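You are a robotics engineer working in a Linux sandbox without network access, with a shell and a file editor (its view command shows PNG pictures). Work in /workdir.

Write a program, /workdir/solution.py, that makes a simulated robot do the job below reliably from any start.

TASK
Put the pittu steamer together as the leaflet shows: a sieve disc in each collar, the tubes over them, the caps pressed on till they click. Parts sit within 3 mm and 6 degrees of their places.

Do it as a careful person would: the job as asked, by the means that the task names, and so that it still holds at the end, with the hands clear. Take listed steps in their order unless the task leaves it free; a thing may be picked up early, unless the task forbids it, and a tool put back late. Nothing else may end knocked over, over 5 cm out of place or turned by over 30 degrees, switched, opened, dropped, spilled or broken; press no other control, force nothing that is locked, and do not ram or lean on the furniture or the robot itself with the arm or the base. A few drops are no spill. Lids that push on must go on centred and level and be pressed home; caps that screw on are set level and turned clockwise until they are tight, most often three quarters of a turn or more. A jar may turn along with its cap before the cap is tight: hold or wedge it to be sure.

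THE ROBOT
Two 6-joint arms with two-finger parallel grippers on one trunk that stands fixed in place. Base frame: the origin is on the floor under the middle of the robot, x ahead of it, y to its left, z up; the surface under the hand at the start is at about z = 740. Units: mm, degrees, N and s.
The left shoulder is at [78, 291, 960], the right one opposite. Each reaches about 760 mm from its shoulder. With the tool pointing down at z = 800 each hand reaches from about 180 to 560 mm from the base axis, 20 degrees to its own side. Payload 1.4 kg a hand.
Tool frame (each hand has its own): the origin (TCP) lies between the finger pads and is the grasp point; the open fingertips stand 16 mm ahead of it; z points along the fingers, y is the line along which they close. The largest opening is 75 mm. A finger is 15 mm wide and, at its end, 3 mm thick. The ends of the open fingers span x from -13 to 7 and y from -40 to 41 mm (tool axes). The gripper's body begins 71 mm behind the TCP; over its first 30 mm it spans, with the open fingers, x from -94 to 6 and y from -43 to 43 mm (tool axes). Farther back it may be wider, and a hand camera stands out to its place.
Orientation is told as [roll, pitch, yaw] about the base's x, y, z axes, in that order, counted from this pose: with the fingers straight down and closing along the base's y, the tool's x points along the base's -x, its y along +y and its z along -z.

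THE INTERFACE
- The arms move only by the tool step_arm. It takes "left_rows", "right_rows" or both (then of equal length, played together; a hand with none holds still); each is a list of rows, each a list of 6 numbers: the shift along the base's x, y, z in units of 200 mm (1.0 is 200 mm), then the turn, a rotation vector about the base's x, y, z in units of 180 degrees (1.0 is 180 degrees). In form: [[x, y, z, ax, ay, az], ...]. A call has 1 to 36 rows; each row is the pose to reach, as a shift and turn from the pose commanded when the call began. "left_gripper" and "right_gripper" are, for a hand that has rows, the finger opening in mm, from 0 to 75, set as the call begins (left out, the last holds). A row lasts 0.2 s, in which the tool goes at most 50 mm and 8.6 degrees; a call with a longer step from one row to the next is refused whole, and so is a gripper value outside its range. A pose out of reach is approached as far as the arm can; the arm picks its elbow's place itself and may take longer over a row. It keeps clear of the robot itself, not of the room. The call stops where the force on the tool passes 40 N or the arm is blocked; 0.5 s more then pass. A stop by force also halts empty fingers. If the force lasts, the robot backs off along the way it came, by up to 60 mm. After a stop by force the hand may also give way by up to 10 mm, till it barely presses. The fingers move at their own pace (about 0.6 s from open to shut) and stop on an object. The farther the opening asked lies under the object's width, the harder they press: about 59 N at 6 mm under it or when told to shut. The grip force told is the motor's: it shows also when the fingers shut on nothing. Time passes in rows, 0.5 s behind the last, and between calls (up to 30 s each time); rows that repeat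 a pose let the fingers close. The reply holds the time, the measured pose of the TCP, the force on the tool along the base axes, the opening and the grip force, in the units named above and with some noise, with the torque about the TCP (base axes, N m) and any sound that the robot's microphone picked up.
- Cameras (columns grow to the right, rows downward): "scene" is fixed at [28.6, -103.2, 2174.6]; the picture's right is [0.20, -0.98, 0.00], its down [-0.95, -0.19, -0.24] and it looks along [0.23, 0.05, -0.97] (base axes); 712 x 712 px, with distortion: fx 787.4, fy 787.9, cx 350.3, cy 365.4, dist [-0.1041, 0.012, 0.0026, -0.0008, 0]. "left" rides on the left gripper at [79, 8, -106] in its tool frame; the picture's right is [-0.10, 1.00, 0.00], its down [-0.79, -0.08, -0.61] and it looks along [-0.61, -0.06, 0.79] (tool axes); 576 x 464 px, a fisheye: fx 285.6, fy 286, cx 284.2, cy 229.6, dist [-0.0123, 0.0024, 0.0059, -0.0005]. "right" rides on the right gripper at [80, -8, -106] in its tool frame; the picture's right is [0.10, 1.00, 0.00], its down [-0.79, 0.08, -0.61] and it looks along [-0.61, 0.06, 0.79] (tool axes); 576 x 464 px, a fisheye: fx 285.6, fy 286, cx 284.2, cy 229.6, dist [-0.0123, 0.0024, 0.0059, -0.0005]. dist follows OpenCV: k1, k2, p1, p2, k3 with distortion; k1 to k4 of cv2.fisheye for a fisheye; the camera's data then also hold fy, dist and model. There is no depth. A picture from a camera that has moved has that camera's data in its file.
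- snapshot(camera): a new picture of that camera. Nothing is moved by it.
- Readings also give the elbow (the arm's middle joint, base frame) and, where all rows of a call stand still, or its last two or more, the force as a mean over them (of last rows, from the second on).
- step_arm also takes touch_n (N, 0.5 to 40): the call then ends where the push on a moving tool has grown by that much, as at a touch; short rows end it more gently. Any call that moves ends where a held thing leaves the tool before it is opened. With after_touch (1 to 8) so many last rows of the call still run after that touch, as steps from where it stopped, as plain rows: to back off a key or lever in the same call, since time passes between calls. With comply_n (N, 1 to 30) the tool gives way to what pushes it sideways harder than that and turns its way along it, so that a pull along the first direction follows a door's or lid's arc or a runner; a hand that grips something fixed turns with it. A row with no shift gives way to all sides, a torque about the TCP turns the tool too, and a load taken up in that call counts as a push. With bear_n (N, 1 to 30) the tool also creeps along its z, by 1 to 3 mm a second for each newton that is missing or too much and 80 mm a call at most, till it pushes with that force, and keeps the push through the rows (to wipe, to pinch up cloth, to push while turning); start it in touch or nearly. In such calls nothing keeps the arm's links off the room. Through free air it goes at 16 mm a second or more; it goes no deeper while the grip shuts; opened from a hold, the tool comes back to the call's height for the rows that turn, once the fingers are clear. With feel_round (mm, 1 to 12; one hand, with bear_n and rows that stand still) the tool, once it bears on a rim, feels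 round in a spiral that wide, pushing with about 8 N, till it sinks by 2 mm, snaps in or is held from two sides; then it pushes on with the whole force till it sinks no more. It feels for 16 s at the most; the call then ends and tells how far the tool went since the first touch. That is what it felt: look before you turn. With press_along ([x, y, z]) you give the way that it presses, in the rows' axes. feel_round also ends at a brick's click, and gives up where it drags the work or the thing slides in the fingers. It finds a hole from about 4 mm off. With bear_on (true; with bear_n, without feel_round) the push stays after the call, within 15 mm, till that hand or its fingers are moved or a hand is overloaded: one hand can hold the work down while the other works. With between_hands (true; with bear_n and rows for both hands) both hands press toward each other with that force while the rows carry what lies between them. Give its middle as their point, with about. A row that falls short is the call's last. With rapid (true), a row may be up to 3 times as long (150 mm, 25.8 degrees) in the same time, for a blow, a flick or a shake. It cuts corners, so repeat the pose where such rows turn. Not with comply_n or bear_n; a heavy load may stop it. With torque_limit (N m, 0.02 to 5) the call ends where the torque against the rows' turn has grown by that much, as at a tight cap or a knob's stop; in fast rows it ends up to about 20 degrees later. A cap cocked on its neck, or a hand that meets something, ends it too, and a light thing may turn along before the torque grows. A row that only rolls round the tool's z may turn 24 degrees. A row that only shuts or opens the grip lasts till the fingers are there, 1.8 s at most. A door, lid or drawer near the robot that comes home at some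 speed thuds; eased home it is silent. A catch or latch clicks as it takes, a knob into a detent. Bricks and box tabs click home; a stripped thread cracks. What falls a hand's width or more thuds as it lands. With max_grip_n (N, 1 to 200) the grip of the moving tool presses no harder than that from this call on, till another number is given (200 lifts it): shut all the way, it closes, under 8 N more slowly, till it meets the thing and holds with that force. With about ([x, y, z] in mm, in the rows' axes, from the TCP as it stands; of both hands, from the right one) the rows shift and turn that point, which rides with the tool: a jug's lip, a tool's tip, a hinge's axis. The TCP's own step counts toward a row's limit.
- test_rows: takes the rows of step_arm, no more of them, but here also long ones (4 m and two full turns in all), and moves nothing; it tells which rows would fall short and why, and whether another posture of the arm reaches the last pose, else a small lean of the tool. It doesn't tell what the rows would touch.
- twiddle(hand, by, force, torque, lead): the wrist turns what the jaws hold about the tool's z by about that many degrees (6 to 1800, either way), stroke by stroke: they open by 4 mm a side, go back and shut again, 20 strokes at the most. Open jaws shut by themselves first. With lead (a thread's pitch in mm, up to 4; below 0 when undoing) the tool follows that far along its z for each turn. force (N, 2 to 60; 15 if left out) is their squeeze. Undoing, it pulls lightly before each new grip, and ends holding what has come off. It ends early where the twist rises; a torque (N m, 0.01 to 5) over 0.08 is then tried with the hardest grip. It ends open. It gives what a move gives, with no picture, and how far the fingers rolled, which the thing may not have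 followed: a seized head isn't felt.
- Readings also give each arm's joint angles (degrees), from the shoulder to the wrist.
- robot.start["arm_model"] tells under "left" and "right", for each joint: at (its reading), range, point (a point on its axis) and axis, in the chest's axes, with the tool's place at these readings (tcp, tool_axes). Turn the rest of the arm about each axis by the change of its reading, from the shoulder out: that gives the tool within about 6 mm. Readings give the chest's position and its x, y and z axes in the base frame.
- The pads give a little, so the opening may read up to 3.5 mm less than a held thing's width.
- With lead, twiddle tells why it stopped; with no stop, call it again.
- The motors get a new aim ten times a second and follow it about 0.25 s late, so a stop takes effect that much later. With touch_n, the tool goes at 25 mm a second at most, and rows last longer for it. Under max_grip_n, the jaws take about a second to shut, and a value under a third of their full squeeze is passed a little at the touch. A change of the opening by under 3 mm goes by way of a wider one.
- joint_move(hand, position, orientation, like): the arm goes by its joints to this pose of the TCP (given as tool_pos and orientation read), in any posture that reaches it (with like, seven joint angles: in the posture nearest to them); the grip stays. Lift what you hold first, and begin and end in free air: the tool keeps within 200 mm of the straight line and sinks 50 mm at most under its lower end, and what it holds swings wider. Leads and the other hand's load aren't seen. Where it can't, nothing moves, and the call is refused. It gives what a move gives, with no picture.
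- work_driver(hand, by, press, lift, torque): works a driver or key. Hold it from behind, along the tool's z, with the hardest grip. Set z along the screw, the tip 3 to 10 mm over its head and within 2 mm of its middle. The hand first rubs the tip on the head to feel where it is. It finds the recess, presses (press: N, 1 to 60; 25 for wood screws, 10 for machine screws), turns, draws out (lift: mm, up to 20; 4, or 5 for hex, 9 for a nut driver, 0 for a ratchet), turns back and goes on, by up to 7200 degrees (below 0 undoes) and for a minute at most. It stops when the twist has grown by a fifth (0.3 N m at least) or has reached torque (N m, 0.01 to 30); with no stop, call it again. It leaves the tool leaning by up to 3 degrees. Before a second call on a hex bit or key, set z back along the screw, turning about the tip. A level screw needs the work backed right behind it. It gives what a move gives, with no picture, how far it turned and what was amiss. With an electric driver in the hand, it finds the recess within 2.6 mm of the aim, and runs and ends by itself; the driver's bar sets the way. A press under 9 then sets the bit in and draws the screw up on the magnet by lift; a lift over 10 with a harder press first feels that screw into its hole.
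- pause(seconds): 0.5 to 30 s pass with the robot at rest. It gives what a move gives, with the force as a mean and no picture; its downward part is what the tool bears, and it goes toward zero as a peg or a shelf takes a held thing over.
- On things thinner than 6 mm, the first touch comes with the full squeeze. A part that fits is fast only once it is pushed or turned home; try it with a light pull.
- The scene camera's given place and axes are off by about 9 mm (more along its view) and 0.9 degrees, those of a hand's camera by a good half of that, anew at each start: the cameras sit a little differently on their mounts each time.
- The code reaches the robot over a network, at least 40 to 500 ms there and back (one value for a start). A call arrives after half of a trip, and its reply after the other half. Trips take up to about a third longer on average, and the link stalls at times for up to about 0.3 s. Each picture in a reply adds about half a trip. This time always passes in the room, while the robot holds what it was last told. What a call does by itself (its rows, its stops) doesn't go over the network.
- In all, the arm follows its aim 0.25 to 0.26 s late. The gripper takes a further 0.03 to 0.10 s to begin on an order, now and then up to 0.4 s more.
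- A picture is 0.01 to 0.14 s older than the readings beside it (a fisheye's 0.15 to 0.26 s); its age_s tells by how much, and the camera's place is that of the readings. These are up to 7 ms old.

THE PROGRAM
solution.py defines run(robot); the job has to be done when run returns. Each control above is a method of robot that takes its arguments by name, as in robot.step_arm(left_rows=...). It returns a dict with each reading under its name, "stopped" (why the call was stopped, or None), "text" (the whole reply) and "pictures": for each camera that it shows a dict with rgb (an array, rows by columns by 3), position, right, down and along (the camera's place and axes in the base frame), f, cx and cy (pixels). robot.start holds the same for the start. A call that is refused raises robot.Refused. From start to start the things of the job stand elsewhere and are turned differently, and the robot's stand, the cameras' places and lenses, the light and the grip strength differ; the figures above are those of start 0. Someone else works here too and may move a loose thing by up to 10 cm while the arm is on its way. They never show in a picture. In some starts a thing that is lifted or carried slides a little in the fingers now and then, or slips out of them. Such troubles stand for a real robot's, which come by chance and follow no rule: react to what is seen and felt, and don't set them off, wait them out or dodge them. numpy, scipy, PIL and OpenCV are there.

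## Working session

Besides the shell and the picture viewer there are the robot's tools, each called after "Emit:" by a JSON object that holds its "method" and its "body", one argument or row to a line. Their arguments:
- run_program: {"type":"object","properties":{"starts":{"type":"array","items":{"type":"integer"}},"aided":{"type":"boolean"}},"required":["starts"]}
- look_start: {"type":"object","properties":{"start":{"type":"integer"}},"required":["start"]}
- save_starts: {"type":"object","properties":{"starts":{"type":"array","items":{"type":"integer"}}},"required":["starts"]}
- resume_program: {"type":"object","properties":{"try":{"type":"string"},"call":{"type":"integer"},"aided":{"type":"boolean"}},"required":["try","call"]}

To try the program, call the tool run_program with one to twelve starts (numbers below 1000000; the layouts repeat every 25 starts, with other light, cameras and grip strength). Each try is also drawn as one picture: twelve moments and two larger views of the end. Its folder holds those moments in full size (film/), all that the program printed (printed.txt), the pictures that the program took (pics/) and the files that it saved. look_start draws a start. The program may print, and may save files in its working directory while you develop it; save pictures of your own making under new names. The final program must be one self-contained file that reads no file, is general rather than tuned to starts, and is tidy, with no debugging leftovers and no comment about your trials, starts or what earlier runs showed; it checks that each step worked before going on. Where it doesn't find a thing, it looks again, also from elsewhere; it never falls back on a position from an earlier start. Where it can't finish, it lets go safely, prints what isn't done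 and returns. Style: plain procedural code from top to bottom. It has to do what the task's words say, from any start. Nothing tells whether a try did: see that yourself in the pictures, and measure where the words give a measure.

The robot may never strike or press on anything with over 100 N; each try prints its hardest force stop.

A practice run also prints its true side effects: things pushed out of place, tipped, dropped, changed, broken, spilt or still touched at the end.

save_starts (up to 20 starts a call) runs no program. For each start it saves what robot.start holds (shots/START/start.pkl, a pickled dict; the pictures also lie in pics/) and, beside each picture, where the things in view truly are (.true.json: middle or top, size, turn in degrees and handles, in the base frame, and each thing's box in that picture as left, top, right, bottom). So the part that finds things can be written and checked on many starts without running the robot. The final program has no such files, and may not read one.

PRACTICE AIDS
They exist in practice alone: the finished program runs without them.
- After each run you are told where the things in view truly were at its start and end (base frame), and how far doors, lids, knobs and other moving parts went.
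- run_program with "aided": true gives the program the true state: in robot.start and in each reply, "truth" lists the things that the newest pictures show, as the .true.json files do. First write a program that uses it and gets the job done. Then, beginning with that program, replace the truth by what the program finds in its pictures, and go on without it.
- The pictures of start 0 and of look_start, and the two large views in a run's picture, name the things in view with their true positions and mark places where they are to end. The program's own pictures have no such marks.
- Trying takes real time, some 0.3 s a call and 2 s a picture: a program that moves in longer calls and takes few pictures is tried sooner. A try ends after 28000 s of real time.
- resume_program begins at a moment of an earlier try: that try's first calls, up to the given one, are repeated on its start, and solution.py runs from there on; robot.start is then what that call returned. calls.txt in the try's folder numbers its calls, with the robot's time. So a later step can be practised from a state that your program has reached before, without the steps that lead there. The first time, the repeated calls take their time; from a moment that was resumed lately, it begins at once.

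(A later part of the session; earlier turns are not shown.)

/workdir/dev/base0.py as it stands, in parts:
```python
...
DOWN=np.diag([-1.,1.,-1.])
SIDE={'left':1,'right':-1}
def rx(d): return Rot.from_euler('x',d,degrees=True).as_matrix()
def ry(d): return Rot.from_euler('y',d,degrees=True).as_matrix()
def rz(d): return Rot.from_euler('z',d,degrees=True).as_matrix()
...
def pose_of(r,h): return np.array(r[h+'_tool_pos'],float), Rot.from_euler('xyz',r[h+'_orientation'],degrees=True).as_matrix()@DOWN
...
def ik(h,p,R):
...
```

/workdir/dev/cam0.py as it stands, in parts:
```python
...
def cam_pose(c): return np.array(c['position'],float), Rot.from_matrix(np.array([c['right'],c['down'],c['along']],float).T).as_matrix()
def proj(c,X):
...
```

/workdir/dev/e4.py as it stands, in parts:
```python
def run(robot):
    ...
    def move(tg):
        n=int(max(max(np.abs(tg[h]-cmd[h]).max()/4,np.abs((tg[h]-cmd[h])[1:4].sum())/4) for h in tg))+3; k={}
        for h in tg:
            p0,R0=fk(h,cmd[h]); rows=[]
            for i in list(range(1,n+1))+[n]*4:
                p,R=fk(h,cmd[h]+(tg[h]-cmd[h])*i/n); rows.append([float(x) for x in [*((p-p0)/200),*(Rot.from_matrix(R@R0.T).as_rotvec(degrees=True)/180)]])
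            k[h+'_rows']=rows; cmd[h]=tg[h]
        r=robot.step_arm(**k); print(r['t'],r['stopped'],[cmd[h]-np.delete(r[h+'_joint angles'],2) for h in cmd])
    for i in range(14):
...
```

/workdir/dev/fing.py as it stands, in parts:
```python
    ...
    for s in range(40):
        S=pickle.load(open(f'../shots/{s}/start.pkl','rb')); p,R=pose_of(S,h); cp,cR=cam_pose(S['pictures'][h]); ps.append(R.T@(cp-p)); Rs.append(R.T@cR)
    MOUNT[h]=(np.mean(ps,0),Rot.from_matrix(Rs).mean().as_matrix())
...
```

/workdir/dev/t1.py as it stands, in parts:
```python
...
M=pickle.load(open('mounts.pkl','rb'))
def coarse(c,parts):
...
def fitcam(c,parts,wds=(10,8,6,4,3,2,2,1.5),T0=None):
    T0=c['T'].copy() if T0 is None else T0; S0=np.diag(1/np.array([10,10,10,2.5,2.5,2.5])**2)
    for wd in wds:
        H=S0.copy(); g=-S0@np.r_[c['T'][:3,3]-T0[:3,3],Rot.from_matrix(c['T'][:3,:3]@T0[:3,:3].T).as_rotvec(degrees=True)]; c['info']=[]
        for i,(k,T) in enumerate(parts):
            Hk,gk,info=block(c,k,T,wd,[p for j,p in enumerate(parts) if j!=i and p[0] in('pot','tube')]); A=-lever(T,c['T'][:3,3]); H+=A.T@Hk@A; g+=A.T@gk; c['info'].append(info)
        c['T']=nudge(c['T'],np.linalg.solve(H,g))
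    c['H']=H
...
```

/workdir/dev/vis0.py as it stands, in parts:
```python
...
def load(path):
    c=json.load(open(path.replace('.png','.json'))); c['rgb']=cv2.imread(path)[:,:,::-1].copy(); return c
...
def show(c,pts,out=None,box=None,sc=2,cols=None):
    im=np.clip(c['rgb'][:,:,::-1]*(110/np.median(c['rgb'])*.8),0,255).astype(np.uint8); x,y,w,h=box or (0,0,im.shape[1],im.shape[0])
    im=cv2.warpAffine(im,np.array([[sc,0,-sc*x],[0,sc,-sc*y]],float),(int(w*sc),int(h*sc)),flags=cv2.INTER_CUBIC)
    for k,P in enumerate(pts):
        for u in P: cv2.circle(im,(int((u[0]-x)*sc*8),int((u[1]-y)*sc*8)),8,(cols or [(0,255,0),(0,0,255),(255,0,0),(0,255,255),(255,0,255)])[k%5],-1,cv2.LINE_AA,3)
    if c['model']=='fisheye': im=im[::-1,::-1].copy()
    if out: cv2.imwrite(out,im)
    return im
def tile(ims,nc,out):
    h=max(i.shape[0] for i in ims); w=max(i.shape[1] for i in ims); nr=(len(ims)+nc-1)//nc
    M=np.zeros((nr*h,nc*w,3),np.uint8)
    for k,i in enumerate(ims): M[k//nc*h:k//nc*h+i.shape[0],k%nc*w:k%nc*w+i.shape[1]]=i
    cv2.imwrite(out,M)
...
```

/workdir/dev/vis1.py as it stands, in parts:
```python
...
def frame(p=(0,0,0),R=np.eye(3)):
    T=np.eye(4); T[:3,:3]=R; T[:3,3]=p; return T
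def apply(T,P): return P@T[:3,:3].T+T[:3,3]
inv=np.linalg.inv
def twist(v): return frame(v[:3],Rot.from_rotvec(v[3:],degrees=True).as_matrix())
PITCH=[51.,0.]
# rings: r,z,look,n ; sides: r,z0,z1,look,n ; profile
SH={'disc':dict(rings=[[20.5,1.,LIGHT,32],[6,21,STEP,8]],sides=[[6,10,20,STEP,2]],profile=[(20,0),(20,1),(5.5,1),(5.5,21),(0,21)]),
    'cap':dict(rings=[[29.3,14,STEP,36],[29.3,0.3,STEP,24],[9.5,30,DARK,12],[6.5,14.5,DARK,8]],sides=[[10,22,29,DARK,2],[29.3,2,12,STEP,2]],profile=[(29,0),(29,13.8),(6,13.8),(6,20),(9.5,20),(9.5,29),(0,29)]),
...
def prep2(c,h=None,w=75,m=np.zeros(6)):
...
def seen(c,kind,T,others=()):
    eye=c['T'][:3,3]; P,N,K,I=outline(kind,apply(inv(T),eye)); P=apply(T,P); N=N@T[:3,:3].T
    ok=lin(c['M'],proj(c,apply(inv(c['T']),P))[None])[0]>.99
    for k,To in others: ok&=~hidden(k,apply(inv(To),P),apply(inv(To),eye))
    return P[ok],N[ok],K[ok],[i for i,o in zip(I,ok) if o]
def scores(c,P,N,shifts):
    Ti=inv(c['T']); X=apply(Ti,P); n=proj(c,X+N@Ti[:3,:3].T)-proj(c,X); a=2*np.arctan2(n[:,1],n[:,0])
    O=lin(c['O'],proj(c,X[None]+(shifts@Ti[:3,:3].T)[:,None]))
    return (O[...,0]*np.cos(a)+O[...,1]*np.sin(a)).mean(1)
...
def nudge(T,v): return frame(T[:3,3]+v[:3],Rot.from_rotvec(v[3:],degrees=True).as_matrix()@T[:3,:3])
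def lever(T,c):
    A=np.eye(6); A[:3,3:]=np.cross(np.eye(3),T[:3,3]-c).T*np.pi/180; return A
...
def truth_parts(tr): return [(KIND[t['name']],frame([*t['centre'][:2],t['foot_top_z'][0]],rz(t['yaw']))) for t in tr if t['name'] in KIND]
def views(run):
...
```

View /workdir/view/a.png

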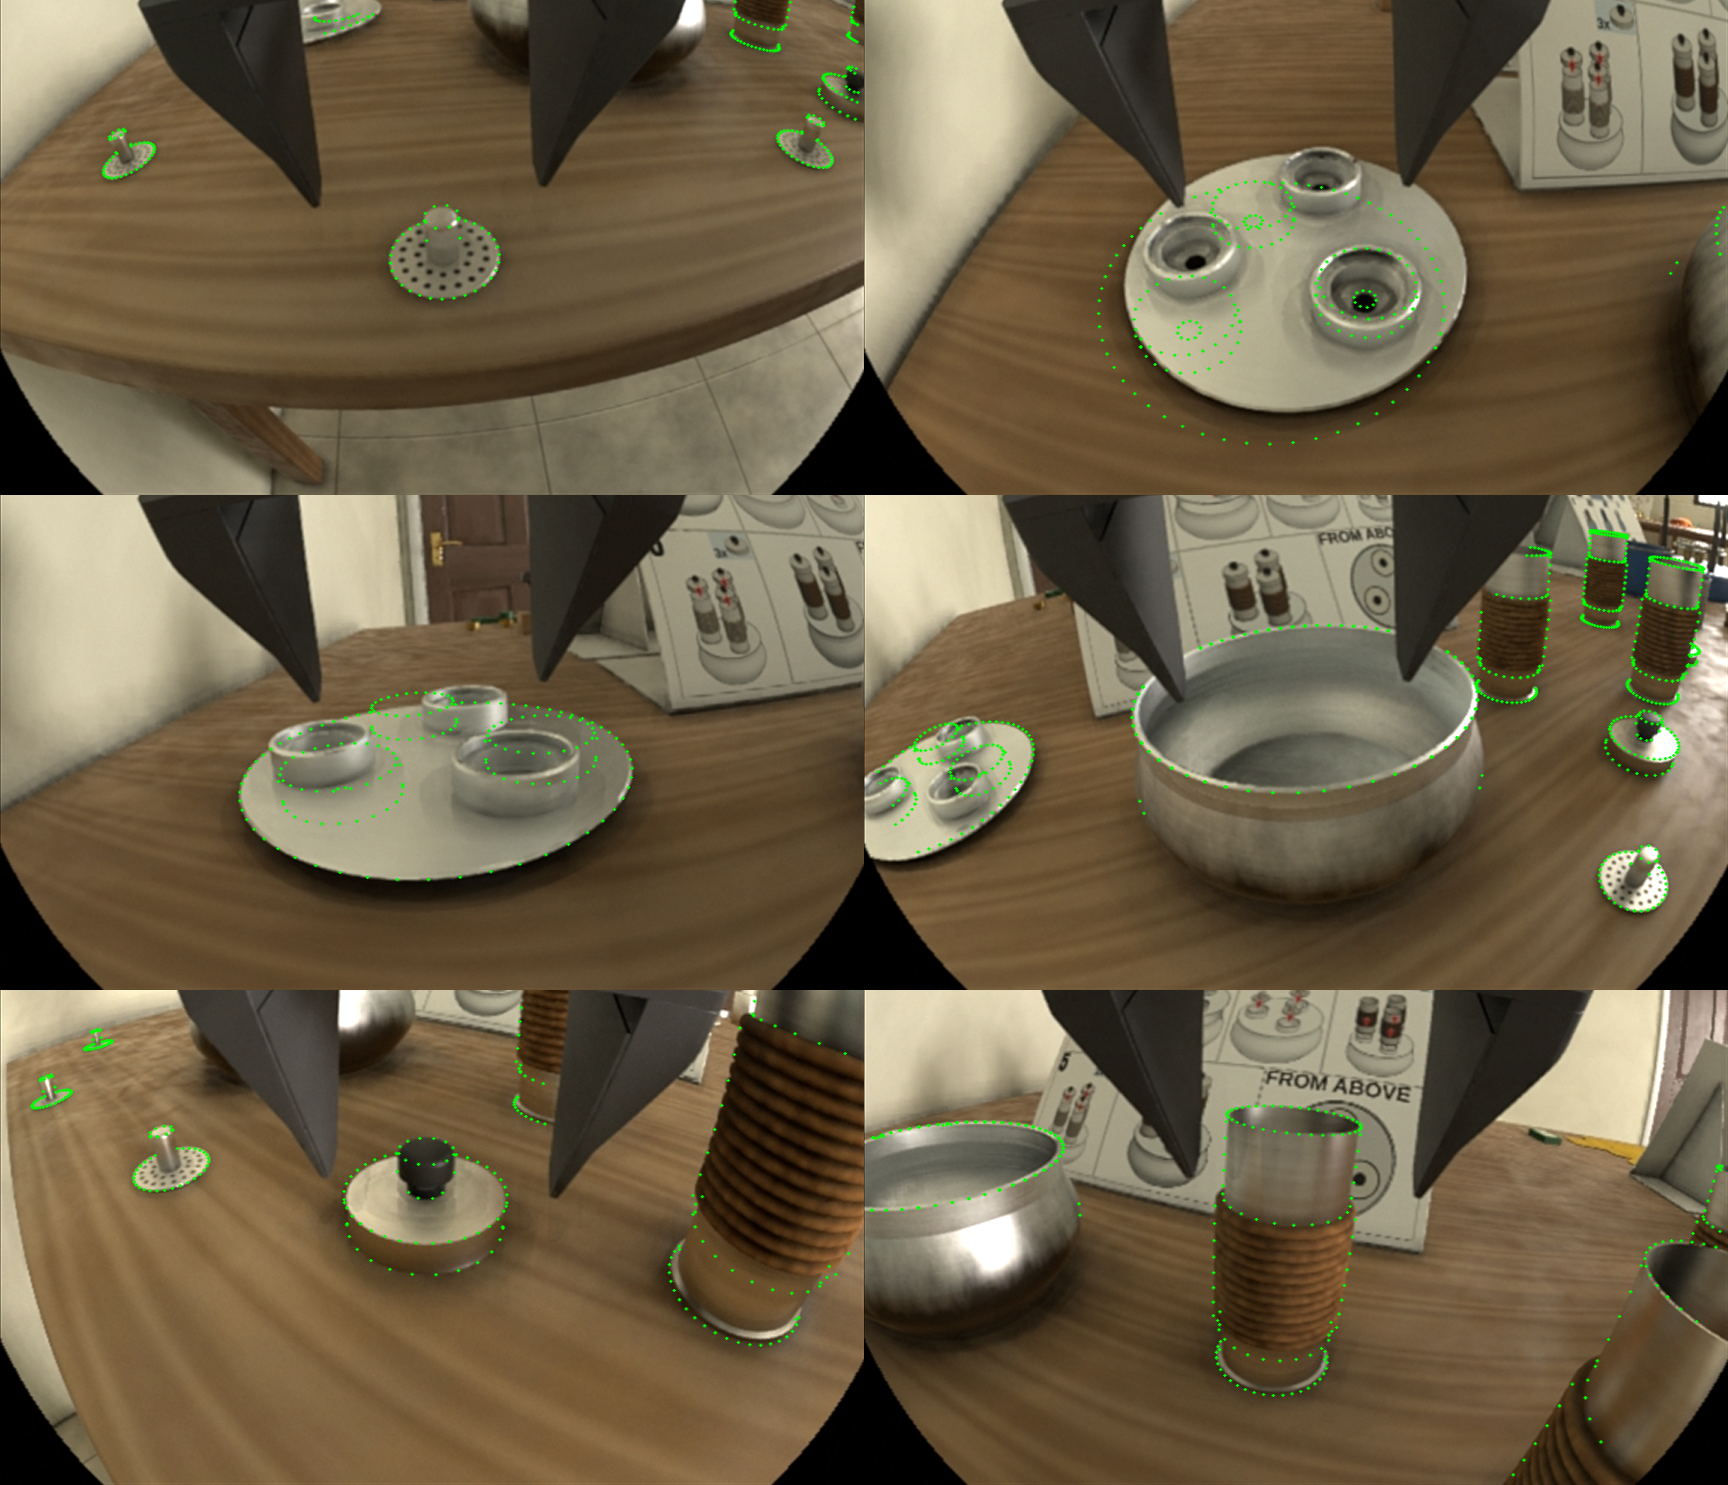

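```bash
cd /workdir/dev; sed -i 's/PITCH=\[51.,0.\]/PITCH=[51.,90.]/' vis1.py; cat > t2.py <<'E'
from t1 import *
import vis1
V=[]
for run,s in [('004_start0',0)]+[(f'008_start{s}',s) for s in (3,4,8,12,17,23)]:
    for f,h,r,last in views('../runs/'+run):
        c=prep2(load(f),h,75,M[s,h]); parts=truth_parts(r['truth']); T0=c['T'].copy()
        c['T']=c['T']@frame(R=coarse(c,parts)); fitcam(c,parts,T0=T0)
        V.append(dict(f=f,h=h,s=s,parts=parts,T0=T0,T=c['T'],last=last,H=c['H'],q=sum(i['w'].sum() for i in c['info'] if i),n=sum(len(i['w']) for i in c['info'] if i)))
    for h in SIDE:
        print(s,h)
        for v in V:
            if v['s']==s and v['h']==h: D=inv(v['T0'])@v['T']; print('  ',D[:3,3].round(1),Rot.from_matrix(D[:3,:3]).as_rotvec(degrees=True).round(1),int(v['q']),v['n'],end=';')
        print()
pickle.dump(V,open('V.pkl','wb'))
E
time python t2.py | cut -c1-700
```

```text
0 left
   [-10.9  -4.5  -0.1] [-1.3  2.5  0.2] 276 636;   [-7.5 -4.   0.3] [-1.2  2.4  0.1] 115 286;   [-7.5 -2.3  0.8] [-1.   2.3  0.1] 98 239;   [-7.2 -3.7 -0.1] [-1.4  2.3  0. ] 141 325;   [-12.   -5.3   0.8] [-1.7  2.9 -0. ] 98 264;   [-8.3 -0.3 -3.2] [-0.5  1.7  0. ] 70 205;   [-9.6  1.3 -3. ] [ 0.5  1.8 -0.5] 51 169;   [-8.5  3.1 -2.3] [ 0.6  1.6 -0.4] 55 176;   [-9.7 -0.3 -0.3] [-0.6  2.6  0.6] 326 857;   [-10.8  -2.5  -4.5] [0.1 2.1 0.6] 251 714;
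0 right
   [-0.5 -0.2 -2.1] [ 1.6 -0.7  0.6] 169 359;   [-2.7  1.  -0.9] [ 2.3 -0.2  0.9] 120 279;   [-3.3 -2.8 -2. ] [2.4 0.  0.5] 119 285;   [-1.3 -3.4  1. ] [ 1.6 -0.   0.3] 288 725;   [-2.3 -2.   1.6] [ 2.  -0.1  0.9] 171 445;   [-4.9 -5.6  0.5] [ 2.4  0.1 -0.1] 84 270;   [-5.9 -3.5  2. ] [4.2 0.  0.3] 102 280;
3 left
   [-8.1  5.9  5.7] [ 3.6  0.6 -1.2] 97 346;   [ 1.3 -4.6 -3.7] [ 1.   1.9 -1.6] 158 619;   [-3.1 -4.7 -8.2] [ 1.6  2.7 -2.2] 160 519;   [ 0.6 -3.1  0.4] [ 1.7  0.4 -1.4] 108 541;   [ 5.9 -9.8  5.8] [ 0.9 -5.5 -1. ] 88 514;   [8.5 6.9 5.2] [ 3.5  1.7 -1. ] 97 411;   [-2.5 25.9 -0.9] [ 4.7  4.4 -0.6] 232 762;   [ 3.4 -6.7  2.2] [ 1.8 -1.6 -0.4] 151 811;   [-0.5 -5.1  1.3] [ 2.6  2.1 -0.6] 101 562;   [ 5.7 23.1  4.2] [ 5.4  2.6 -1. ] 223 848;   [ 4.8  3.5 -3.4] [ 0.1  0.7 -2. ] 142 478;   [ -0.  -10.6   1.6] [ 4.8 -1.2  0.1] 97 558;   [-10.   -4.1  -1.6] [ 3.1 -2.5  0.8] 89 511;   [ 4.4 -1.4  0.9] [ 3.9  0.6 -0.9] 157 865;
3 right
   [-0.5  1.4 -2. ] [-0.   1.7  2. ] 179 918;   [ 0.2 -0.2  2.9] [2.8 0.6 1.1] 120 510;   [-2.7  4.4 -1.9] [-0.1  2.1  1.5] 130 748;   [ 5.5 -5.3 -8. ] [-0.6  0.4  0.8] 143 683;   [-4.9 -2.5 -0. ] [-1.5  2.2  2.1] 157 713;   [  4.2 -10.1  -6.4] [0.1 0.6 0.8] 173 728;   [-0.2  4.6  2. ] [1.7 1.3 1.4] 97 565;   [-3.2  4.   1.5] [0.2 2.6 1.7] 136 793;   [-0.5  0.1  1. ] [1.2 0.3 1.7] 110 387;   [-0.2  4.3 -5.5] [-1.2  1.7  0.9] 109 591;   [ 0.2  3.5 -2.9] [-1.5  0.8  2.2] 218 918;   [-0.6  3.  -4.5] [0.1 1.5 1. ] 106 729;   [ 1.   0.7 -3.6] [0.2 0.9 2.5] 203 792;   [-3.4  4.2  0.8] [-0.1  2.   2. ] 103 574;
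4 left
   [-1.1 -2.5 -7.8] [-2.7  0.2  2.5] 267 643;   [ 2.7  0.6 -5.7] [-1.4 -1.3  0.8] 349 925;   [  1.6  -0.2 -10. ] [-1.6 -0.8  1.2] 259 778;   [ 0.5  2.  -5.3] [-2.   0.   2.4] 246 572;   [ 1.3  1.6 -6.8] [-1.3 -1.   1.1] 370 951;   [ 0.4  2.7 -5. ] [-1.7 -0.   1.9] 336 880;   [-6.3  6.5 -3.5] [-1.3  1.6  1.8] 139 607;   [ 2.1  2.  -5.4] [-1.6 -0.6  1.5] 291 797;   [ 2.   0.8 -7.9] [-2.2 -0.6  1.8] 194 594;   [ 3.  -2.5 -9.8] [-2.6 -0.6  1.2] 113 320;   [-0.8 -0.7 -4.6] [-2.2  0.3  2.1] 201 483;   [-0.6  4.6 -9. ] [-1.6 -0.4  2.4] 206 626;   [ 1.   2.2 -7.5] [-1.1 -1.   1. ] 341 928;   [ 0.7  4.9 -7.8] [-1.6 -0.2  2.3] 263 702;
4 right
   [ 0.5 -3.6  0.2] [ 3.  -0.6 -1.9] 301 840;   [ 0.8 -3.4  4.1] [ 3.7  0.1 -0.7] 315 858;   [-3.  -4.3  1. ] [ 3.3 -0.6 -1.4] 395 977;   [-4.4 -4.6 -2.2] [ 3.6 -0.2 -0.6] 326 779;   [0.1 0.6 1.8] [ 2.8 -0.4 -2.1] 318 766;   [-3.4 -7.7  1.4] [ 2.9 -1.1 -2.1] 326 875;   [-1.9 -4.6  1.7] [ 3.6 -0.1 -0.9] 275 773;   [-2.9 -5.   0.9] [ 2.  -1.4 -2.5] 317 846;   [-4.6  4.6  4.1] [ 2.1 -2.2 -0.8] 123 761;   [-3.4 -7.6  0.9] [ 3.1 -0.5 -1.7] 279 761;   [-6.1 -6.1 -0.9] [ 3.  -0.7 -1.7] 321 837;   [-2.  -4.3 -1.7] [ 3.3 -0.5 -1.8] 342 827;   [ 0.8 -0.4  1.2] [ 2.7 -0.5 -2.2] 356 892;   [-4.9 -7.9 -0.9] [ 3.7 -0.1  0.5] 323 843;
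8 left
   [ -0.6  -6.1 -14.1] [-2.1  0.   0.4] 148 354;   [ -2.   -1.5 -13.3] [-1.4  0.4  1. ] 226 509;   [ -1.2   0.1 -13. ] [-0.8  0.9  1.2] 315 676;   [  0.4   2.6 -10.3] [-0.6  0.4  0.8] 385 829;   [-0.7  4.1 -9.4] [-0.1  0.5  0.8] 285 656;   [ -0.8   2.  -10. ] [-0.6 -0.1  0.9] 317 771;   [  0.    2.4 -13.6] [-0.1  0.9  0.9] 263 522;   [ -1.   -2.2 -12. ] [-1.5  0.1  0.4] 84 224;   [-1.3  3.6 -9.8] [-0.1  0.8  1. ] 267 660;   [ -3.9  -0.7 -11.3] [-0.9  0.8  1.4] 304 608;   [-0.3  4.8 -8.3] [0.  0.3 0.9] 303 712;   [ -0.7   2.8 -10.1] [-0.6 -0.1  0.9] 396 903;   [ -2.7   2.2 -11.2] [-0.5  0.5  1.3] 256 591;   [-0.9  0.2 -8.3] [-1.1 -0.1  0.8] 410 909;
8 right
   [-0.  -8.8  8.8] [ 1.2 -0.5  0.2] 121 461;   [-0.3 -0.1 12.3] [ 2.1 -1.3  0.3] 251 741;   [ 1.4 -0.1 12.5] [ 1.9 -1.   0.1] 348 867;   [-2.9 -6.6 12.5] [ 2.2 -1.2  0.2] 270 770;   [-0.1 -1.7 11.9] [ 1.9 -0.7  0.3] 159 651;   [-1.3 -1.2 14.8] [ 2.5 -1.5 -0.7] 115 480;   [-4.9 -4.8  4.8] [1.2 0.2 0.1] 96 494;   [-5.4 -7.1  6.5] [ 0.8 -0.4  0. ] 113 478;   [4.  0.  8.2] [ 1.5 -0.8  0.3] 254 675;   [-0.8 -5.5 10.3] [ 1.5 -1.1  0.3] 108 496;   [-5.5 -4.9 12. ] [ 2.1 -1.   0.3] 220 659;   [ 0.1 -6.1  9.2] [ 2.2 -1.   0.4] 240 679;   [ 6.5 -6.2  8.7] [ 1.7 -1.3  0.4] 120 436;   [-5.9 -6.4 11.3] [ 0.9 -1.2 -0.5] 149 641;
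12 left
   [-11.9  -0.8   1.1] [-2.8  2.3  1.7] 225 524;   [-8.6 -3.2 -4.3] [-3.7 -0.3 -0.2] 285 716;   [ -7.3 -11.9  -4. ] [-4.7  0.9  0.7] 246 510;   [-8.1 -3.8 -2.9] [-2.7  1.8  2. ] 340 776;   [-11.9 -11.1   0.4] [-4.5  0.3  0.1] 318 696;   [-5.2  2.  -4.7] [-1.9  1.1  2.6] 356 831;   [-12.7  -8.7  -1.1] [-4.4  0.3  0.1] 344 779;   [-8.4  0.1 -3.9] [-2.4  1.5  2.7] 305 745;   [-6.5 -3.9 -2.4] [-3.6  0.7  0.7] 224 573;   [-9.6  0.6 -0.3] [-2.9  1.6  1.7] 277 664;   [-7.8  0.6 -1. ] [-3.1  0.7  1.6] 264 613;   [ -7.2 -10.4  -4.7] [-4.6  0.3  0.5] 296 584;   [-8.2 -2.9 -3. ] [-3.7  0.4  0.3] 247 634;   [-9.9 -2.5 -1.9] [-3.4  1.3  1.5] 407 913;
12 right
   [2.3 1.3 0.5] [0.1 0.1 1.1] 100 616;   [-5.   2.7  8. ] [ 2.3 -1.7  1.5] 370 847;   [-1.6  6.7  1.9] [ 2.7 -0.9  2.4] 195 584;   [-2.2  1.   1.4] [1.2 0.1 1.5] 124 642;   [-1.9  1.6  5. ] [ 2.2 -1.9  0.9] 238 825;   [-4.1  5.7  3.8] [ 2.3 -0.3  2.3] 194 608;   [ 4.4 -1.1  7.3] [ 2.1 -1.2  1.9] 96 291;   [-4.9 -1.3  3.1] [ 1.4 -1.2  1.2] 166 639;   [-9.5  0.6 11.9] [ 2.7 -1.1  0.3] 175 538;   [-2.9  1.1  4.3] [ 1.7 -0.3  3.3] 187 522;   [-5.8  1.2  3.2] [ 2.  -0.3  3.2] 159 369;   [-8.  -0.1 11. ] [ 2.  -1.7  0.3] 260 713;   [-2.8  3.2  4.9] [0.6 0.3 2. ] 129 652;   [-5.3  3.6  9.2] [ 2.5 -1.8  1.4] 346 832;
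17 left
   [-8.3 -9.6 -4.3] [-1.6  1.1  2.4] 137 485;   [ 3.3  7.3 -1.8] [0.8 0.4 0.9] 141 830;   [3.2 2.1 1.7] [-0.5 -0.1  2.4] 191 701;   [-1.3  6.1 -0.8] [0.3 1.3 0.7] 137 839;   [4.8 6.6 1.6] [-0.6  0.   1.2] 123 715;   [-2.9  4.2 -4.9] [ 0.3 -0.3  3.1] 95 214;   [-8.  -3.6 -3.2] [0.  2.3 1.4] 165 740;   [-4.3 -3.2  1.8] [0.3 0.8 1.5] 174 822;   [3.2 8.3 0. ] [0.3 0.6 0.2] 167 802;   [-1.9 -6.8  2.2] [-0.5  0.8  1. ] 149 861;   [-0.8 -2.3 -0.2] [1.  0.1 1.6] 149 697;   [ 3.8 -5.1  5.9] [-0.8 -0.8  0.9] 136 846;   [ 5.4 -0.7  0.1] [ 1.4 -0.6  0.7] 145 639;   [5.4 3.1 0.3] [ 1.6 -1.4  0.4] 144 680;
17 right
   [ 8.5  0.8 -5.1] [ 1.9 -2.2  1.1] 182 914;   [ 8.4 -1.  -0.7] [-1.5  0.5 -0.4] 68 460;   [-1.4 -1.5 -4.2] [ 1.7 -0.9  2. ] 115 368;   [11.5  1.3 -4.1] [ 2.3 -1.1  0.7] 101 584;   [ 0.7 10.3  3.6] [ 1.6 -0.   0.5] 99 455;   [ 2.9 12.7  1. ] [ 1.1 -0.2  0.5] 94 435;   [-1.3  1.6 -3.3] [0.6 1.2 0.9] 103 653;   [10.4 -0.9 -4.2] [ 2.9 -2.2  0.9] 158 790;   [  7.6  -0.3 -14.4] [-1.7 -0.6 -0.5] 82 485;   [ 4.5  7.5 -0.5] [ 0.7 -0.5  0.2] 102 632;   [ 9.9  0.8 -7.1] [ 1.7 -1.8  1.4] 195 878;   [0.5 8.  0. ] [ 2.1 -1.1  1.3] 167 653;   [ 6.8  8.2 -4.4] [ 3.3 -0.8  1.6] 188 898;   [-5.  -2.1 -3.1] [0.2 1.7 0.7] 103 667;
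23 left
   [ 1.7 -7.2 -9.9] [-2.5 -0.1  0.4] 308 754;   [  1.9  -7.8 -13.2] [-1.9 -0.3 -0.3] 175 483;   [-0.4 -3.8 -9.6] [-1.2 -0.4 -0.3] 130 323;   [-0.1 -9.5 -9.2] [-2.7  0.1  0.5] 334 785;   [ 2.  -8.3 -9.4] [-2.5 -0.4  0.2] 370 832;   [-2.3 -8.8 -7.9] [-2.2  0.3  0.1] 368 849;   [ -1.2 -10.2 -11.1] [-2.3 -0.1 -0. ] 352 796;   [  1.   -9.2 -11.4] [-2.4 -0.3 -0.1] 250 647;   [  0.2  -2.5 -14.1] [-1.4  0.6  0.5] 261 618;   [ 3.  -5.9 -9.5] [-2.  -0.   0.3] 291 735;   [ -0.7 -10.2 -11. ] [-2.8  0.3  0.5] 358 787;   [  2.   -0.4 -15.4] [-1.6  0.8  0.8] 312 683;   [  0.7  -8.3 -11.8] [-2.5  0.2  0.6] 294 734;   [ 3.9 -7.5 -8.7] [-2.  -0.5 -0.5] 322 790;
23 right
   [-6.3 -3.1 -0.6] [ 1.5  1.7 -1.4] 257 673;   [-6.9 -6.8 -1.9] [ 1.3  1.3 -1. ] 287 733;   [-4.7 -3.3  2.1] [ 2.1  0.3 -0.8] 97 562;   [-4.1 -0.4  1.5] [ 2.   1.7 -1.6] 167 437;   [-7.2 -4.3 -0.7] [ 1.3  1.5 -1.3] 255 660;   [-5.6 -4.1 -2. ] [ 0.8  1.6 -1.1] 356 758;   [-10.3  -0.7   2.8] [ 2.5  1.2 -1. ] 148 644;   [-4.4 -5.2 -1.2] [ 1.1  1.7 -1.5] 242 619;   [-9.2 -2.2 -1.6] [ 1.4  1.7 -1.2] 280 623;   [-5.7 -3.2 -0.2] [ 1.2  1.9 -1.2] 306 694;   [-7.8 -2.8 -1. ] [ 1.   1.7 -1.4] 323 722;   [-7.4 -7.6 -2.9] [ 1.2  1.5 -0.8] 247 610;   [-7.3 -5.  -0.6] [ 1.2  1.4 -2.1] 371 841;   [-5.3 -3.5  0.1] [ 1.1  1.9 -1.2] 280 655;
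real	1m50.640s
user	1m46.155s
sys	0m8.152s
```

```bash
cd /workdir/dev; cat > t3.py <<'E'
from t1 import *
V=pickle.load(open('V.pkl','rb')); ims=[]
for s,h,k in [(3,'left',6),(3,'right',10),(17,'left',2),(17,'right',10)]:
    v=[v for v in V if v['s']==s and v['h']==h][k]; c=prep2(load(v['f']),h,75,M[s,h]); c['T']=v['T']
    ims.append(show(c,[np.vstack([proj(c,apply(inv(c['T']),seen(c,k,T)[0])) for k,T in v['parts']])[::2]],box=(0,0,576,330),sc=1.5))
tile(ims,2,'../view/a.png')
E
python t3.py
```

```text
(no output)
```

View /workdir/view/a.png

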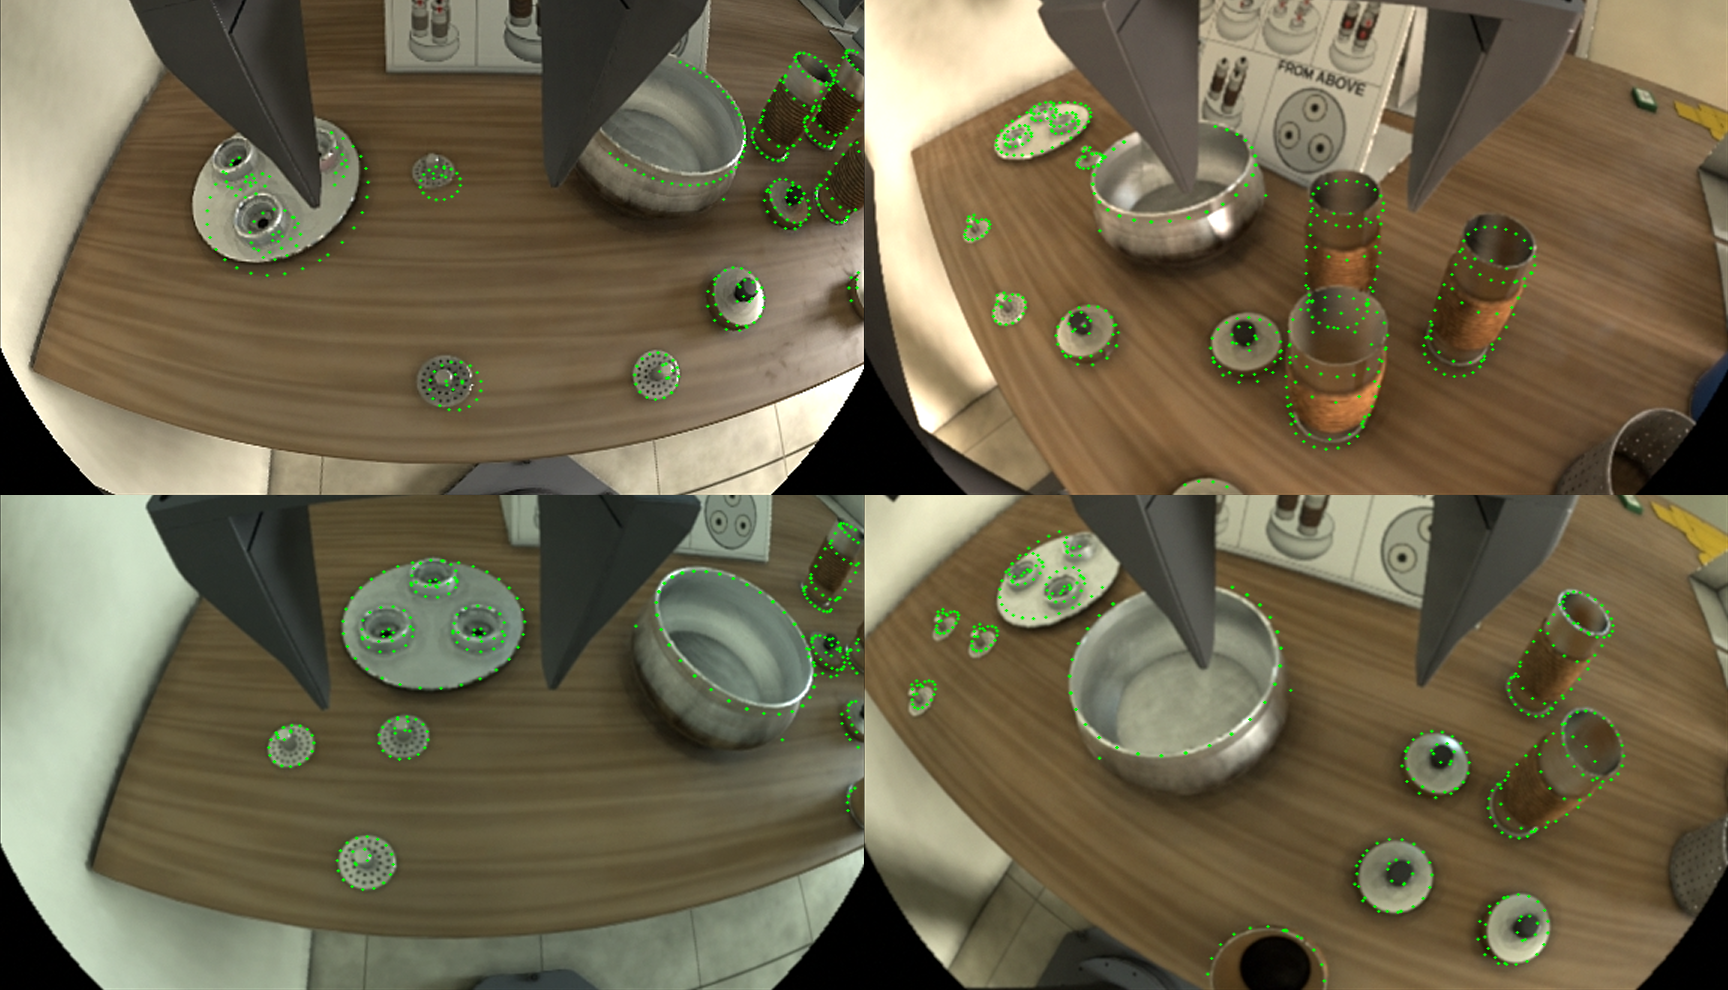

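```bash
cd /workdir/dev; sed -i "s/rings=\[\[20.5,1.,LIGHT,32\]/rings=[[20.5,1.,STEP,32]/" vis1.py; cat > t2.py <<'E'
from t1 import *
import vis1
def grid(r,st): g=np.arange(-r,r+.01,st); A=np.stack(np.meshgrid(g,g),-1).reshape(-1,2); A=A[np.hypot(*A.T)<=r]; return np.c_[A,np.zeros(len(A))]
def init(c,parts):
    T0=c['T'].copy(); obs=[]; G=grid(50,2.)
    for k,T in parts:
        P,N,K,I=seen(c,k,T)
        if len(P)<25: continue
        st=max(1,len(P)//60); s=scores(c,P[::st],N[::st],G); j=s.argmax()
        if s[j]>.15: obs.append((P.mean(0),proj(c,apply(inv(T0),P.mean(0)+G[j])),s[j]))
    if len(obs)<2: return
    X=np.array([o[0] for o in obs]); U=np.array([o[1] for o in obs]); W=np.array([o[2] for o in obs])[:,None]
    x=np.zeros(6)
    for sc in (8,4,2,1):
        x=least_squares(lambda x:np.r_[((proj(c,apply(inv(nudge(T0,x)),X))-U)*W*2).ravel(),x/[10,10,10,2.5,2.5,2.5]*.5],x,loss='cauchy',f_scale=sc).x
    c['T']=nudge(T0,x)
if __name__=='__main__':
  V=[]
  for run,s in [('004_start0',0)]+[(f'008_start{s}',s) for s in (3,4,8,12,17,23)]:
    for f,h,r,last in views('../runs/'+run):
        c=prep2(load(f),h,75,M[s,h]); parts=truth_parts(r['truth']); T0=c['T'].copy()
        init(c,parts); fitcam(c,parts,wds=(6,4,3,2,2),T0=T0)
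        V.append(dict(f=f,h=h,s=s,parts=parts,T0=T0,T=c['T'],last=last,H=c['H'],q=sum(i['w'].sum() for i in c['info'] if i),n=sum(len(i['w']) for i in c['info'] if i)))
    for h in SIDE: print(s,h,[round(float(v['q']/v['n']),2) for v in V if v['s']==s and v['h']==h])
  pickle.dump(V,open('V.pkl','wb'))
E
time python t2.py | cut -c1-700; python t3.py
```

```text
0 left [0.51, 0.49, 0.52, 0.51, 0.46, 0.41, 0.24, 0.27, 0.46, 0.42]
0 right [0.5, 0.5, 0.43, 0.48, 0.45, 0.37, 0.16]
3 left [0.51, 0.56, 0.52, 0.56, 0.52, 0.34, 0.54, 0.58, 0.5, 0.52, 0.38, 0.52, 0.57, 0.54]
3 right [0.45, 0.38, 0.43, 0.48, 0.33, 0.45, 0.4, 0.43, 0.24, 0.32, 0.49, 0.43, 0.49, 0.43]
4 left [0.49, 0.46, 0.41, 0.52, 0.47, 0.46, 0.46, 0.45, 0.42, 0.39, 0.51, 0.41, 0.45, 0.45]
4 right [0.3, 0.44, 0.48, 0.49, 0.48, 0.27, 0.36, 0.31, 0.24, 0.28, 0.46, 0.47, 0.48, 0.39]
8 left [0.51, 0.53, 0.55, 0.55, 0.52, 0.5, 0.56, 0.46, 0.49, 0.57, 0.5, 0.52, 0.51, 0.54]
8 right [0.35, 0.41, 0.46, 0.41, 0.34, 0.31, 0.33, 0.29, 0.45, 0.32, 0.42, 0.43, 0.37, 0.32]
12 left [0.51, 0.27, 0.56, 0.52, 0.54, 0.51, 0.53, 0.5, 0.48, 0.28, 0.5, 0.59, 0.48, 0.53]
12 right [0.48, 0.51, 0.47, 0.47, 0.46, 0.45, 0.38, 0.36, 0.4, 0.48, 0.51, 0.44, 0.41, 0.49]
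17 left [0.53, 0.52, 0.5, 0.48, 0.5, 0.22, 0.28, 0.35, 0.55, 0.39, 0.48, 0.5, 0.44, 0.49]
17 right [0.51, 0.38, 0.48, 0.41, 0.39, 0.44, 0.45, 0.47, 0.48, 0.4, 0.52, 0.49, 0.52, 0.5]
23 left [0.51, 0.43, 0.47, 0.51, 0.54, 0.53, 0.53, 0.47, 0.52, 0.49, 0.54, 0.53, 0.49, 0.49]
23 right [0.47, 0.48, 0.42, 0.46, 0.47, 0.55, 0.34, 0.47, 0.53, 0.52, 0.53, 0.48, 0.52, 0.51]
real	1m11.530s
user	1m12.054s
sys	0m0.965s
```

View /workdir/view/a.png

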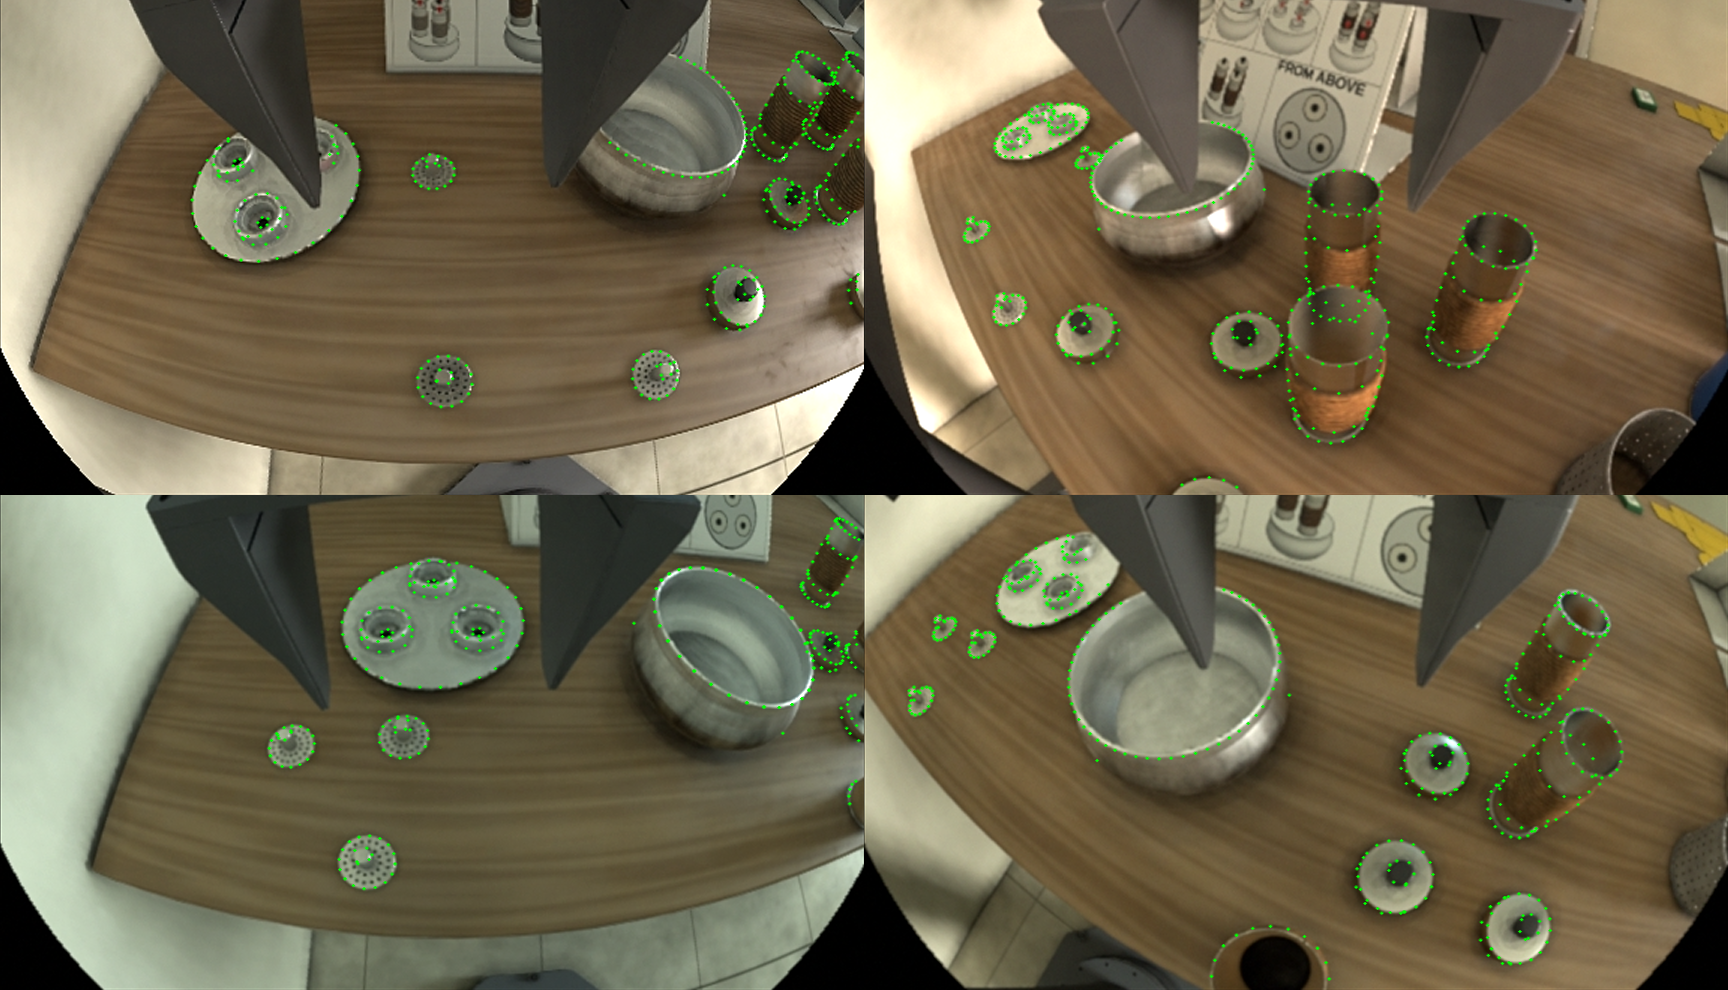

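```bash
cd /workdir/dev; cat > t4.py <<'E'
from t2 import *
V=pickle.load(open('V.pkl','rb'))
def chain(h,q):
    s=SIDE[h]; Z,Y,X=np.array([0,0,1.]),np.array([0,1.,0]),np.array([1.,0,0])
    p=np.array([60,300*s,960.]); pts=[p]; ax=[-s*Z]; A=rz(-s*q[0]); p=p+A@[20,0,0]; pts.append(p); ax.append(A@Y)
    A=A@ry(q[1]); p=p+A@[0,0,264]; pts.append(p); ax.append(A@Y); A=A@ry(q[2]-90); p=p+A@[245,0,60]; pts.append(p); ax.append(A@Y)
    A=A@ry(q[3]-90); p=p+A@[0,0,-74]; pts.append(p); ax.append(s*A@X); A=A@rx(s*(q[4]-90)); pts.append(p); ax.append(s*A@Z)
    R=A@rz(s*q[5])@DOWN
    return np.array(pts),np.array(ax),frame(p+R@[44,0,166.3],R)
def given(s,h):
    S=pickle.load(open(f'../shots/{s}/start.pkl','rb')); return inv(frame(*pose_of(S,h)))@frame(*cam_pose(S['pictures'][h]))
def diff(T,T0): return np.r_[T[:3,3]-T0[:3,3],Rot.from_matrix(T[:3,:3]@T0[:3,:3].T).as_rotvec(degrees=True)]
def setup(V):
  for v in V:
    h=v['h']; G=given(v['s'],h); Tt=v['T0']@inv(G); v['q6']=ik(h,Tt[:3,3],Tt[:3,:3]); pts,ax,T=chain(h,v['q6']); c=v['T0'][:3,3]
    v['J']=np.r_[np.cross(ax,c-pts).T*np.pi/180,ax.T]; v['Rt']=T[:3,:3]
    com=apply(T,np.array([-35,0,-100.])); tq=lambda j,P:ax[j]@np.cross(P-pts[j],[0,0,-1])/100
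    v['g']=np.array([[tq(j,pts[2])*(j<2),tq(j,pts[3])*(j<3),tq(j,com)] for j in range(6)])
    v['e']=diff(v['T'],v['T0']); v['sg']=np.clip(np.delete(v['last'][h+'_joint angles'],2)*0,-1,1)
  for a,b in zip([None]*2+V,V):
    if a and a['s']==b['s'] and a['h']==b['h'] and a['s']: b['sg']=np.tanh((b['q6']-a['q6'])/1.)
def design(v,ids,opt):
    k=ids.index((v['s'],v['h'])); n=len(ids); cols=[]; A=np.zeros((6,12*n)); A[:,12*k:12*k+6]=v['J']; A[:3,12*k+6:12*k+9]=v['Rt']; A[3:,12*k+9:12*k+12]=v['Rt']
    pri=list(np.tile([2]*6+[1.5]*3+[.3]*3,n)); cols=[A]; tau=v['g']@[.8,.9,1.]
    if 'flex' in opt: cols.append(v['J']*tau); pri+=[2]*6
    if 'flexeach' in opt: A=np.zeros((6,6*n)); A[:,6*k:6*k+6]=v['J']*tau; cols.append(A); pri+=[.15]*6*n
    if 'back' in opt: cols.append(v['J']*v['sg']); pri+=[1]*6
    if 'gsign' in opt: cols.append(v['J']*np.tanh(tau*10)); pri+=[1]*6
    if 'scale' in opt: A=np.zeros((6,6*n)); A[:,6*k:6*k+6]=v['J']*(v['q6']-[0,20,80,60,90,0]); cols.append(A); pri+=[.02]*6*n
    if 'base' in opt: A=np.zeros((6,6*n)); A[:,6*k:6*k+6]=lever(v['T0'],np.array([60,300*SIDE[v['h']],960])); cols.append(A); pri+=[2,2,2,.3,.3,.3]*n
    return np.hstack(cols),np.array(pri,float)
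def solve(V,opt,show=True):
    import fing
    ids=sorted({(v['s'],v['h']) for v in V}); D=[design(v,ids,opt) for v in V]; pri=D[0][1]; x0=np.zeros(len(pri))
    for k,i in enumerate(ids):
        G=given(*i); x0[12*k+6:12*k+9]=fing.MOUNT[i[1]][0]+M[i][:3]-G[:3,3]; x0[12*k+9:12*k+12]=Rot.from_matrix(Rot.from_rotvec(M[i][3:],degrees=True).as_matrix()@fing.MOUNT[i[1]][1]@G[:3,:3].T).as_rotvec(degrees=True)
    W=[inv(inv(v['H'])*4+np.diag([.5,.5,.5,.1,.1,.1])**2) for v in V]; w=np.array([1. if v['q']/v['n']>.39 else .02 for v in V]); w0=w.copy()
    for it in range(8):
        H=np.diag(1/pri**2); g=x0/pri**2
        for (A,_),Wv,v,k in zip(D,W,V,w): H=H+k*A.T@Wv@A; g=g+k*A.T@Wv@v['e']
        x=np.linalg.solve(H,g); R=np.array([v['e']-A@x for (A,_),v in zip(D,V)]); chi=np.array([r@Wv@r for r,Wv in zip(R,W)]); w=w0/(1+chi/(3*np.median(chi)))
    ok=w0==1
    print(opt,'chi',np.median(chi[ok]).round(1),'mad',np.median(abs(R[ok]),0)*1.48)
    if show:
        n=len(ids); print(' rest',x[12*n:][:18]); X=(x-x0)[:12*n].reshape(n,12); print(' mean',X.mean(0)); print(' sd',X.std(0))
    for v,r in zip(V,R): v['r']=r
    return x,ids
if __name__=='__main__':
    setup(V)
    for opt in [[],['flex'],['flex','back'],['flex','gsign'],['flex','flexeach'],['flex','scale'],['flex','base']]: solve(V,opt)
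E
python t4.py
```

```text
[] chi 18.8 mad [1.92 1.42 1.61 0.2  0.35 0.21]
 rest []
 mean [-0.07 -0.02  0.48 -0.03  0.34  0.5   0.34 -1.35 -2.63 -0.08 -0.19  0.12]
 sd [0.71 1.08 0.82 1.63 1.6  1.47 2.95 1.19 2.04 0.29 0.31 0.13]
['flex'] chi 18.1 mad [1.85 1.39 1.59 0.18 0.33 0.21]
 rest [ 0.   -0.01  0.05  0.57  0.64  0.42]
 mean [-0.09 -0.01  0.    0.09  0.29  0.48  0.56 -1.22 -1.29 -0.14 -0.2   0.11]
 sd [0.72 1.07 0.79 1.61 1.53 1.48 2.97 1.19 2.17 0.23 0.33 0.13]
['flex', 'back'] chi 14.6 mad [1.71 1.42 1.5  0.16 0.31 0.11]
 rest [ 0.    0.01 -0.01  0.52  0.44  0.26 -0.19 -0.08 -0.03 -0.05 -0.14 -0.09]
 mean [-0.05  0.03  0.09  0.21  0.3   0.49  0.96 -1.18 -1.38 -0.13 -0.28  0.11]
 sd [0.72 1.03 0.73 1.57 1.55 1.48 2.9  1.19 1.98 0.22 0.34 0.12]
['flex', 'gsign'] chi 18.1 mad [1.83 1.38 1.59 0.17 0.34 0.21]
 rest [ 0.   -0.01  0.05  0.58  0.06  0.19  0.   -0.    0.   -0.01  0.09  0.49]
 mean [-0.09 -0.    0.    0.1   0.29  0.48  0.55 -1.23 -1.28 -0.14 -0.2   0.11]
 sd [0.72 1.07 0.79 1.61 1.54 1.48 2.97 1.19 2.17 0.23 0.33 0.13]
['flex', 'flexeach'] chi 16.8 mad [1.74 1.4  1.54 0.19 0.31 0.21]
 rest [ 0.   -0.03  0.03  0.6   0.66  0.45  0.    0.03  0.06  0.19 -0.01  0.    0.   -0.03 -0.06 -0.22  0.02  0.  ]
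 mean [-0.12  0.17  0.04  0.09  0.23  0.47  0.55 -1.2  -1.32 -0.14 -0.2   0.11]
 sd [0.68 1.96 1.42 1.76 1.49 1.49 2.61 1.27 1.94 0.19 0.31 0.13]
['flex', 'scale'] chi 14.8 mad [1.65 1.27 1.61 0.18 0.32 0.18]
 rest [ 0.   -0.04  0.18  0.49  1.35 -0.04  0.    0.01 -0.   -0.01  0.01  0.02 -0.    0.    0.01  0.01 -0.04 -0.  ]
 mean [ 0.02  0.23 -0.63  0.02  0.25  0.44  0.64 -1.08 -1.63 -0.14 -0.13  0.1 ]
 sd [0.63 1.36 1.16 1.68 1.48 1.49 2.   1.26 1.74 0.21 0.27 0.13]
['flex', 'base'] chi 10.1 mad [1.72 1.09 1.32 0.15 0.32 0.17]
 rest [ 0.    0.04  0.02  0.65  0.76  0.05 -0.56 -0.42 -0.72  0.3  -0.5  -0.01  5.06  0.18  0.06 -0.32 -0.5  -0.  ]
 mean [-0.09 -0.59  0.78  0.11  0.03  0.57  0.94 -0.47 -0.82 -0.09 -0.15  0.05]
 sd [0.55 0.37 0.37 1.82 1.52 1.67 1.41 0.73 1.22 0.19 0.26 0.07]
```

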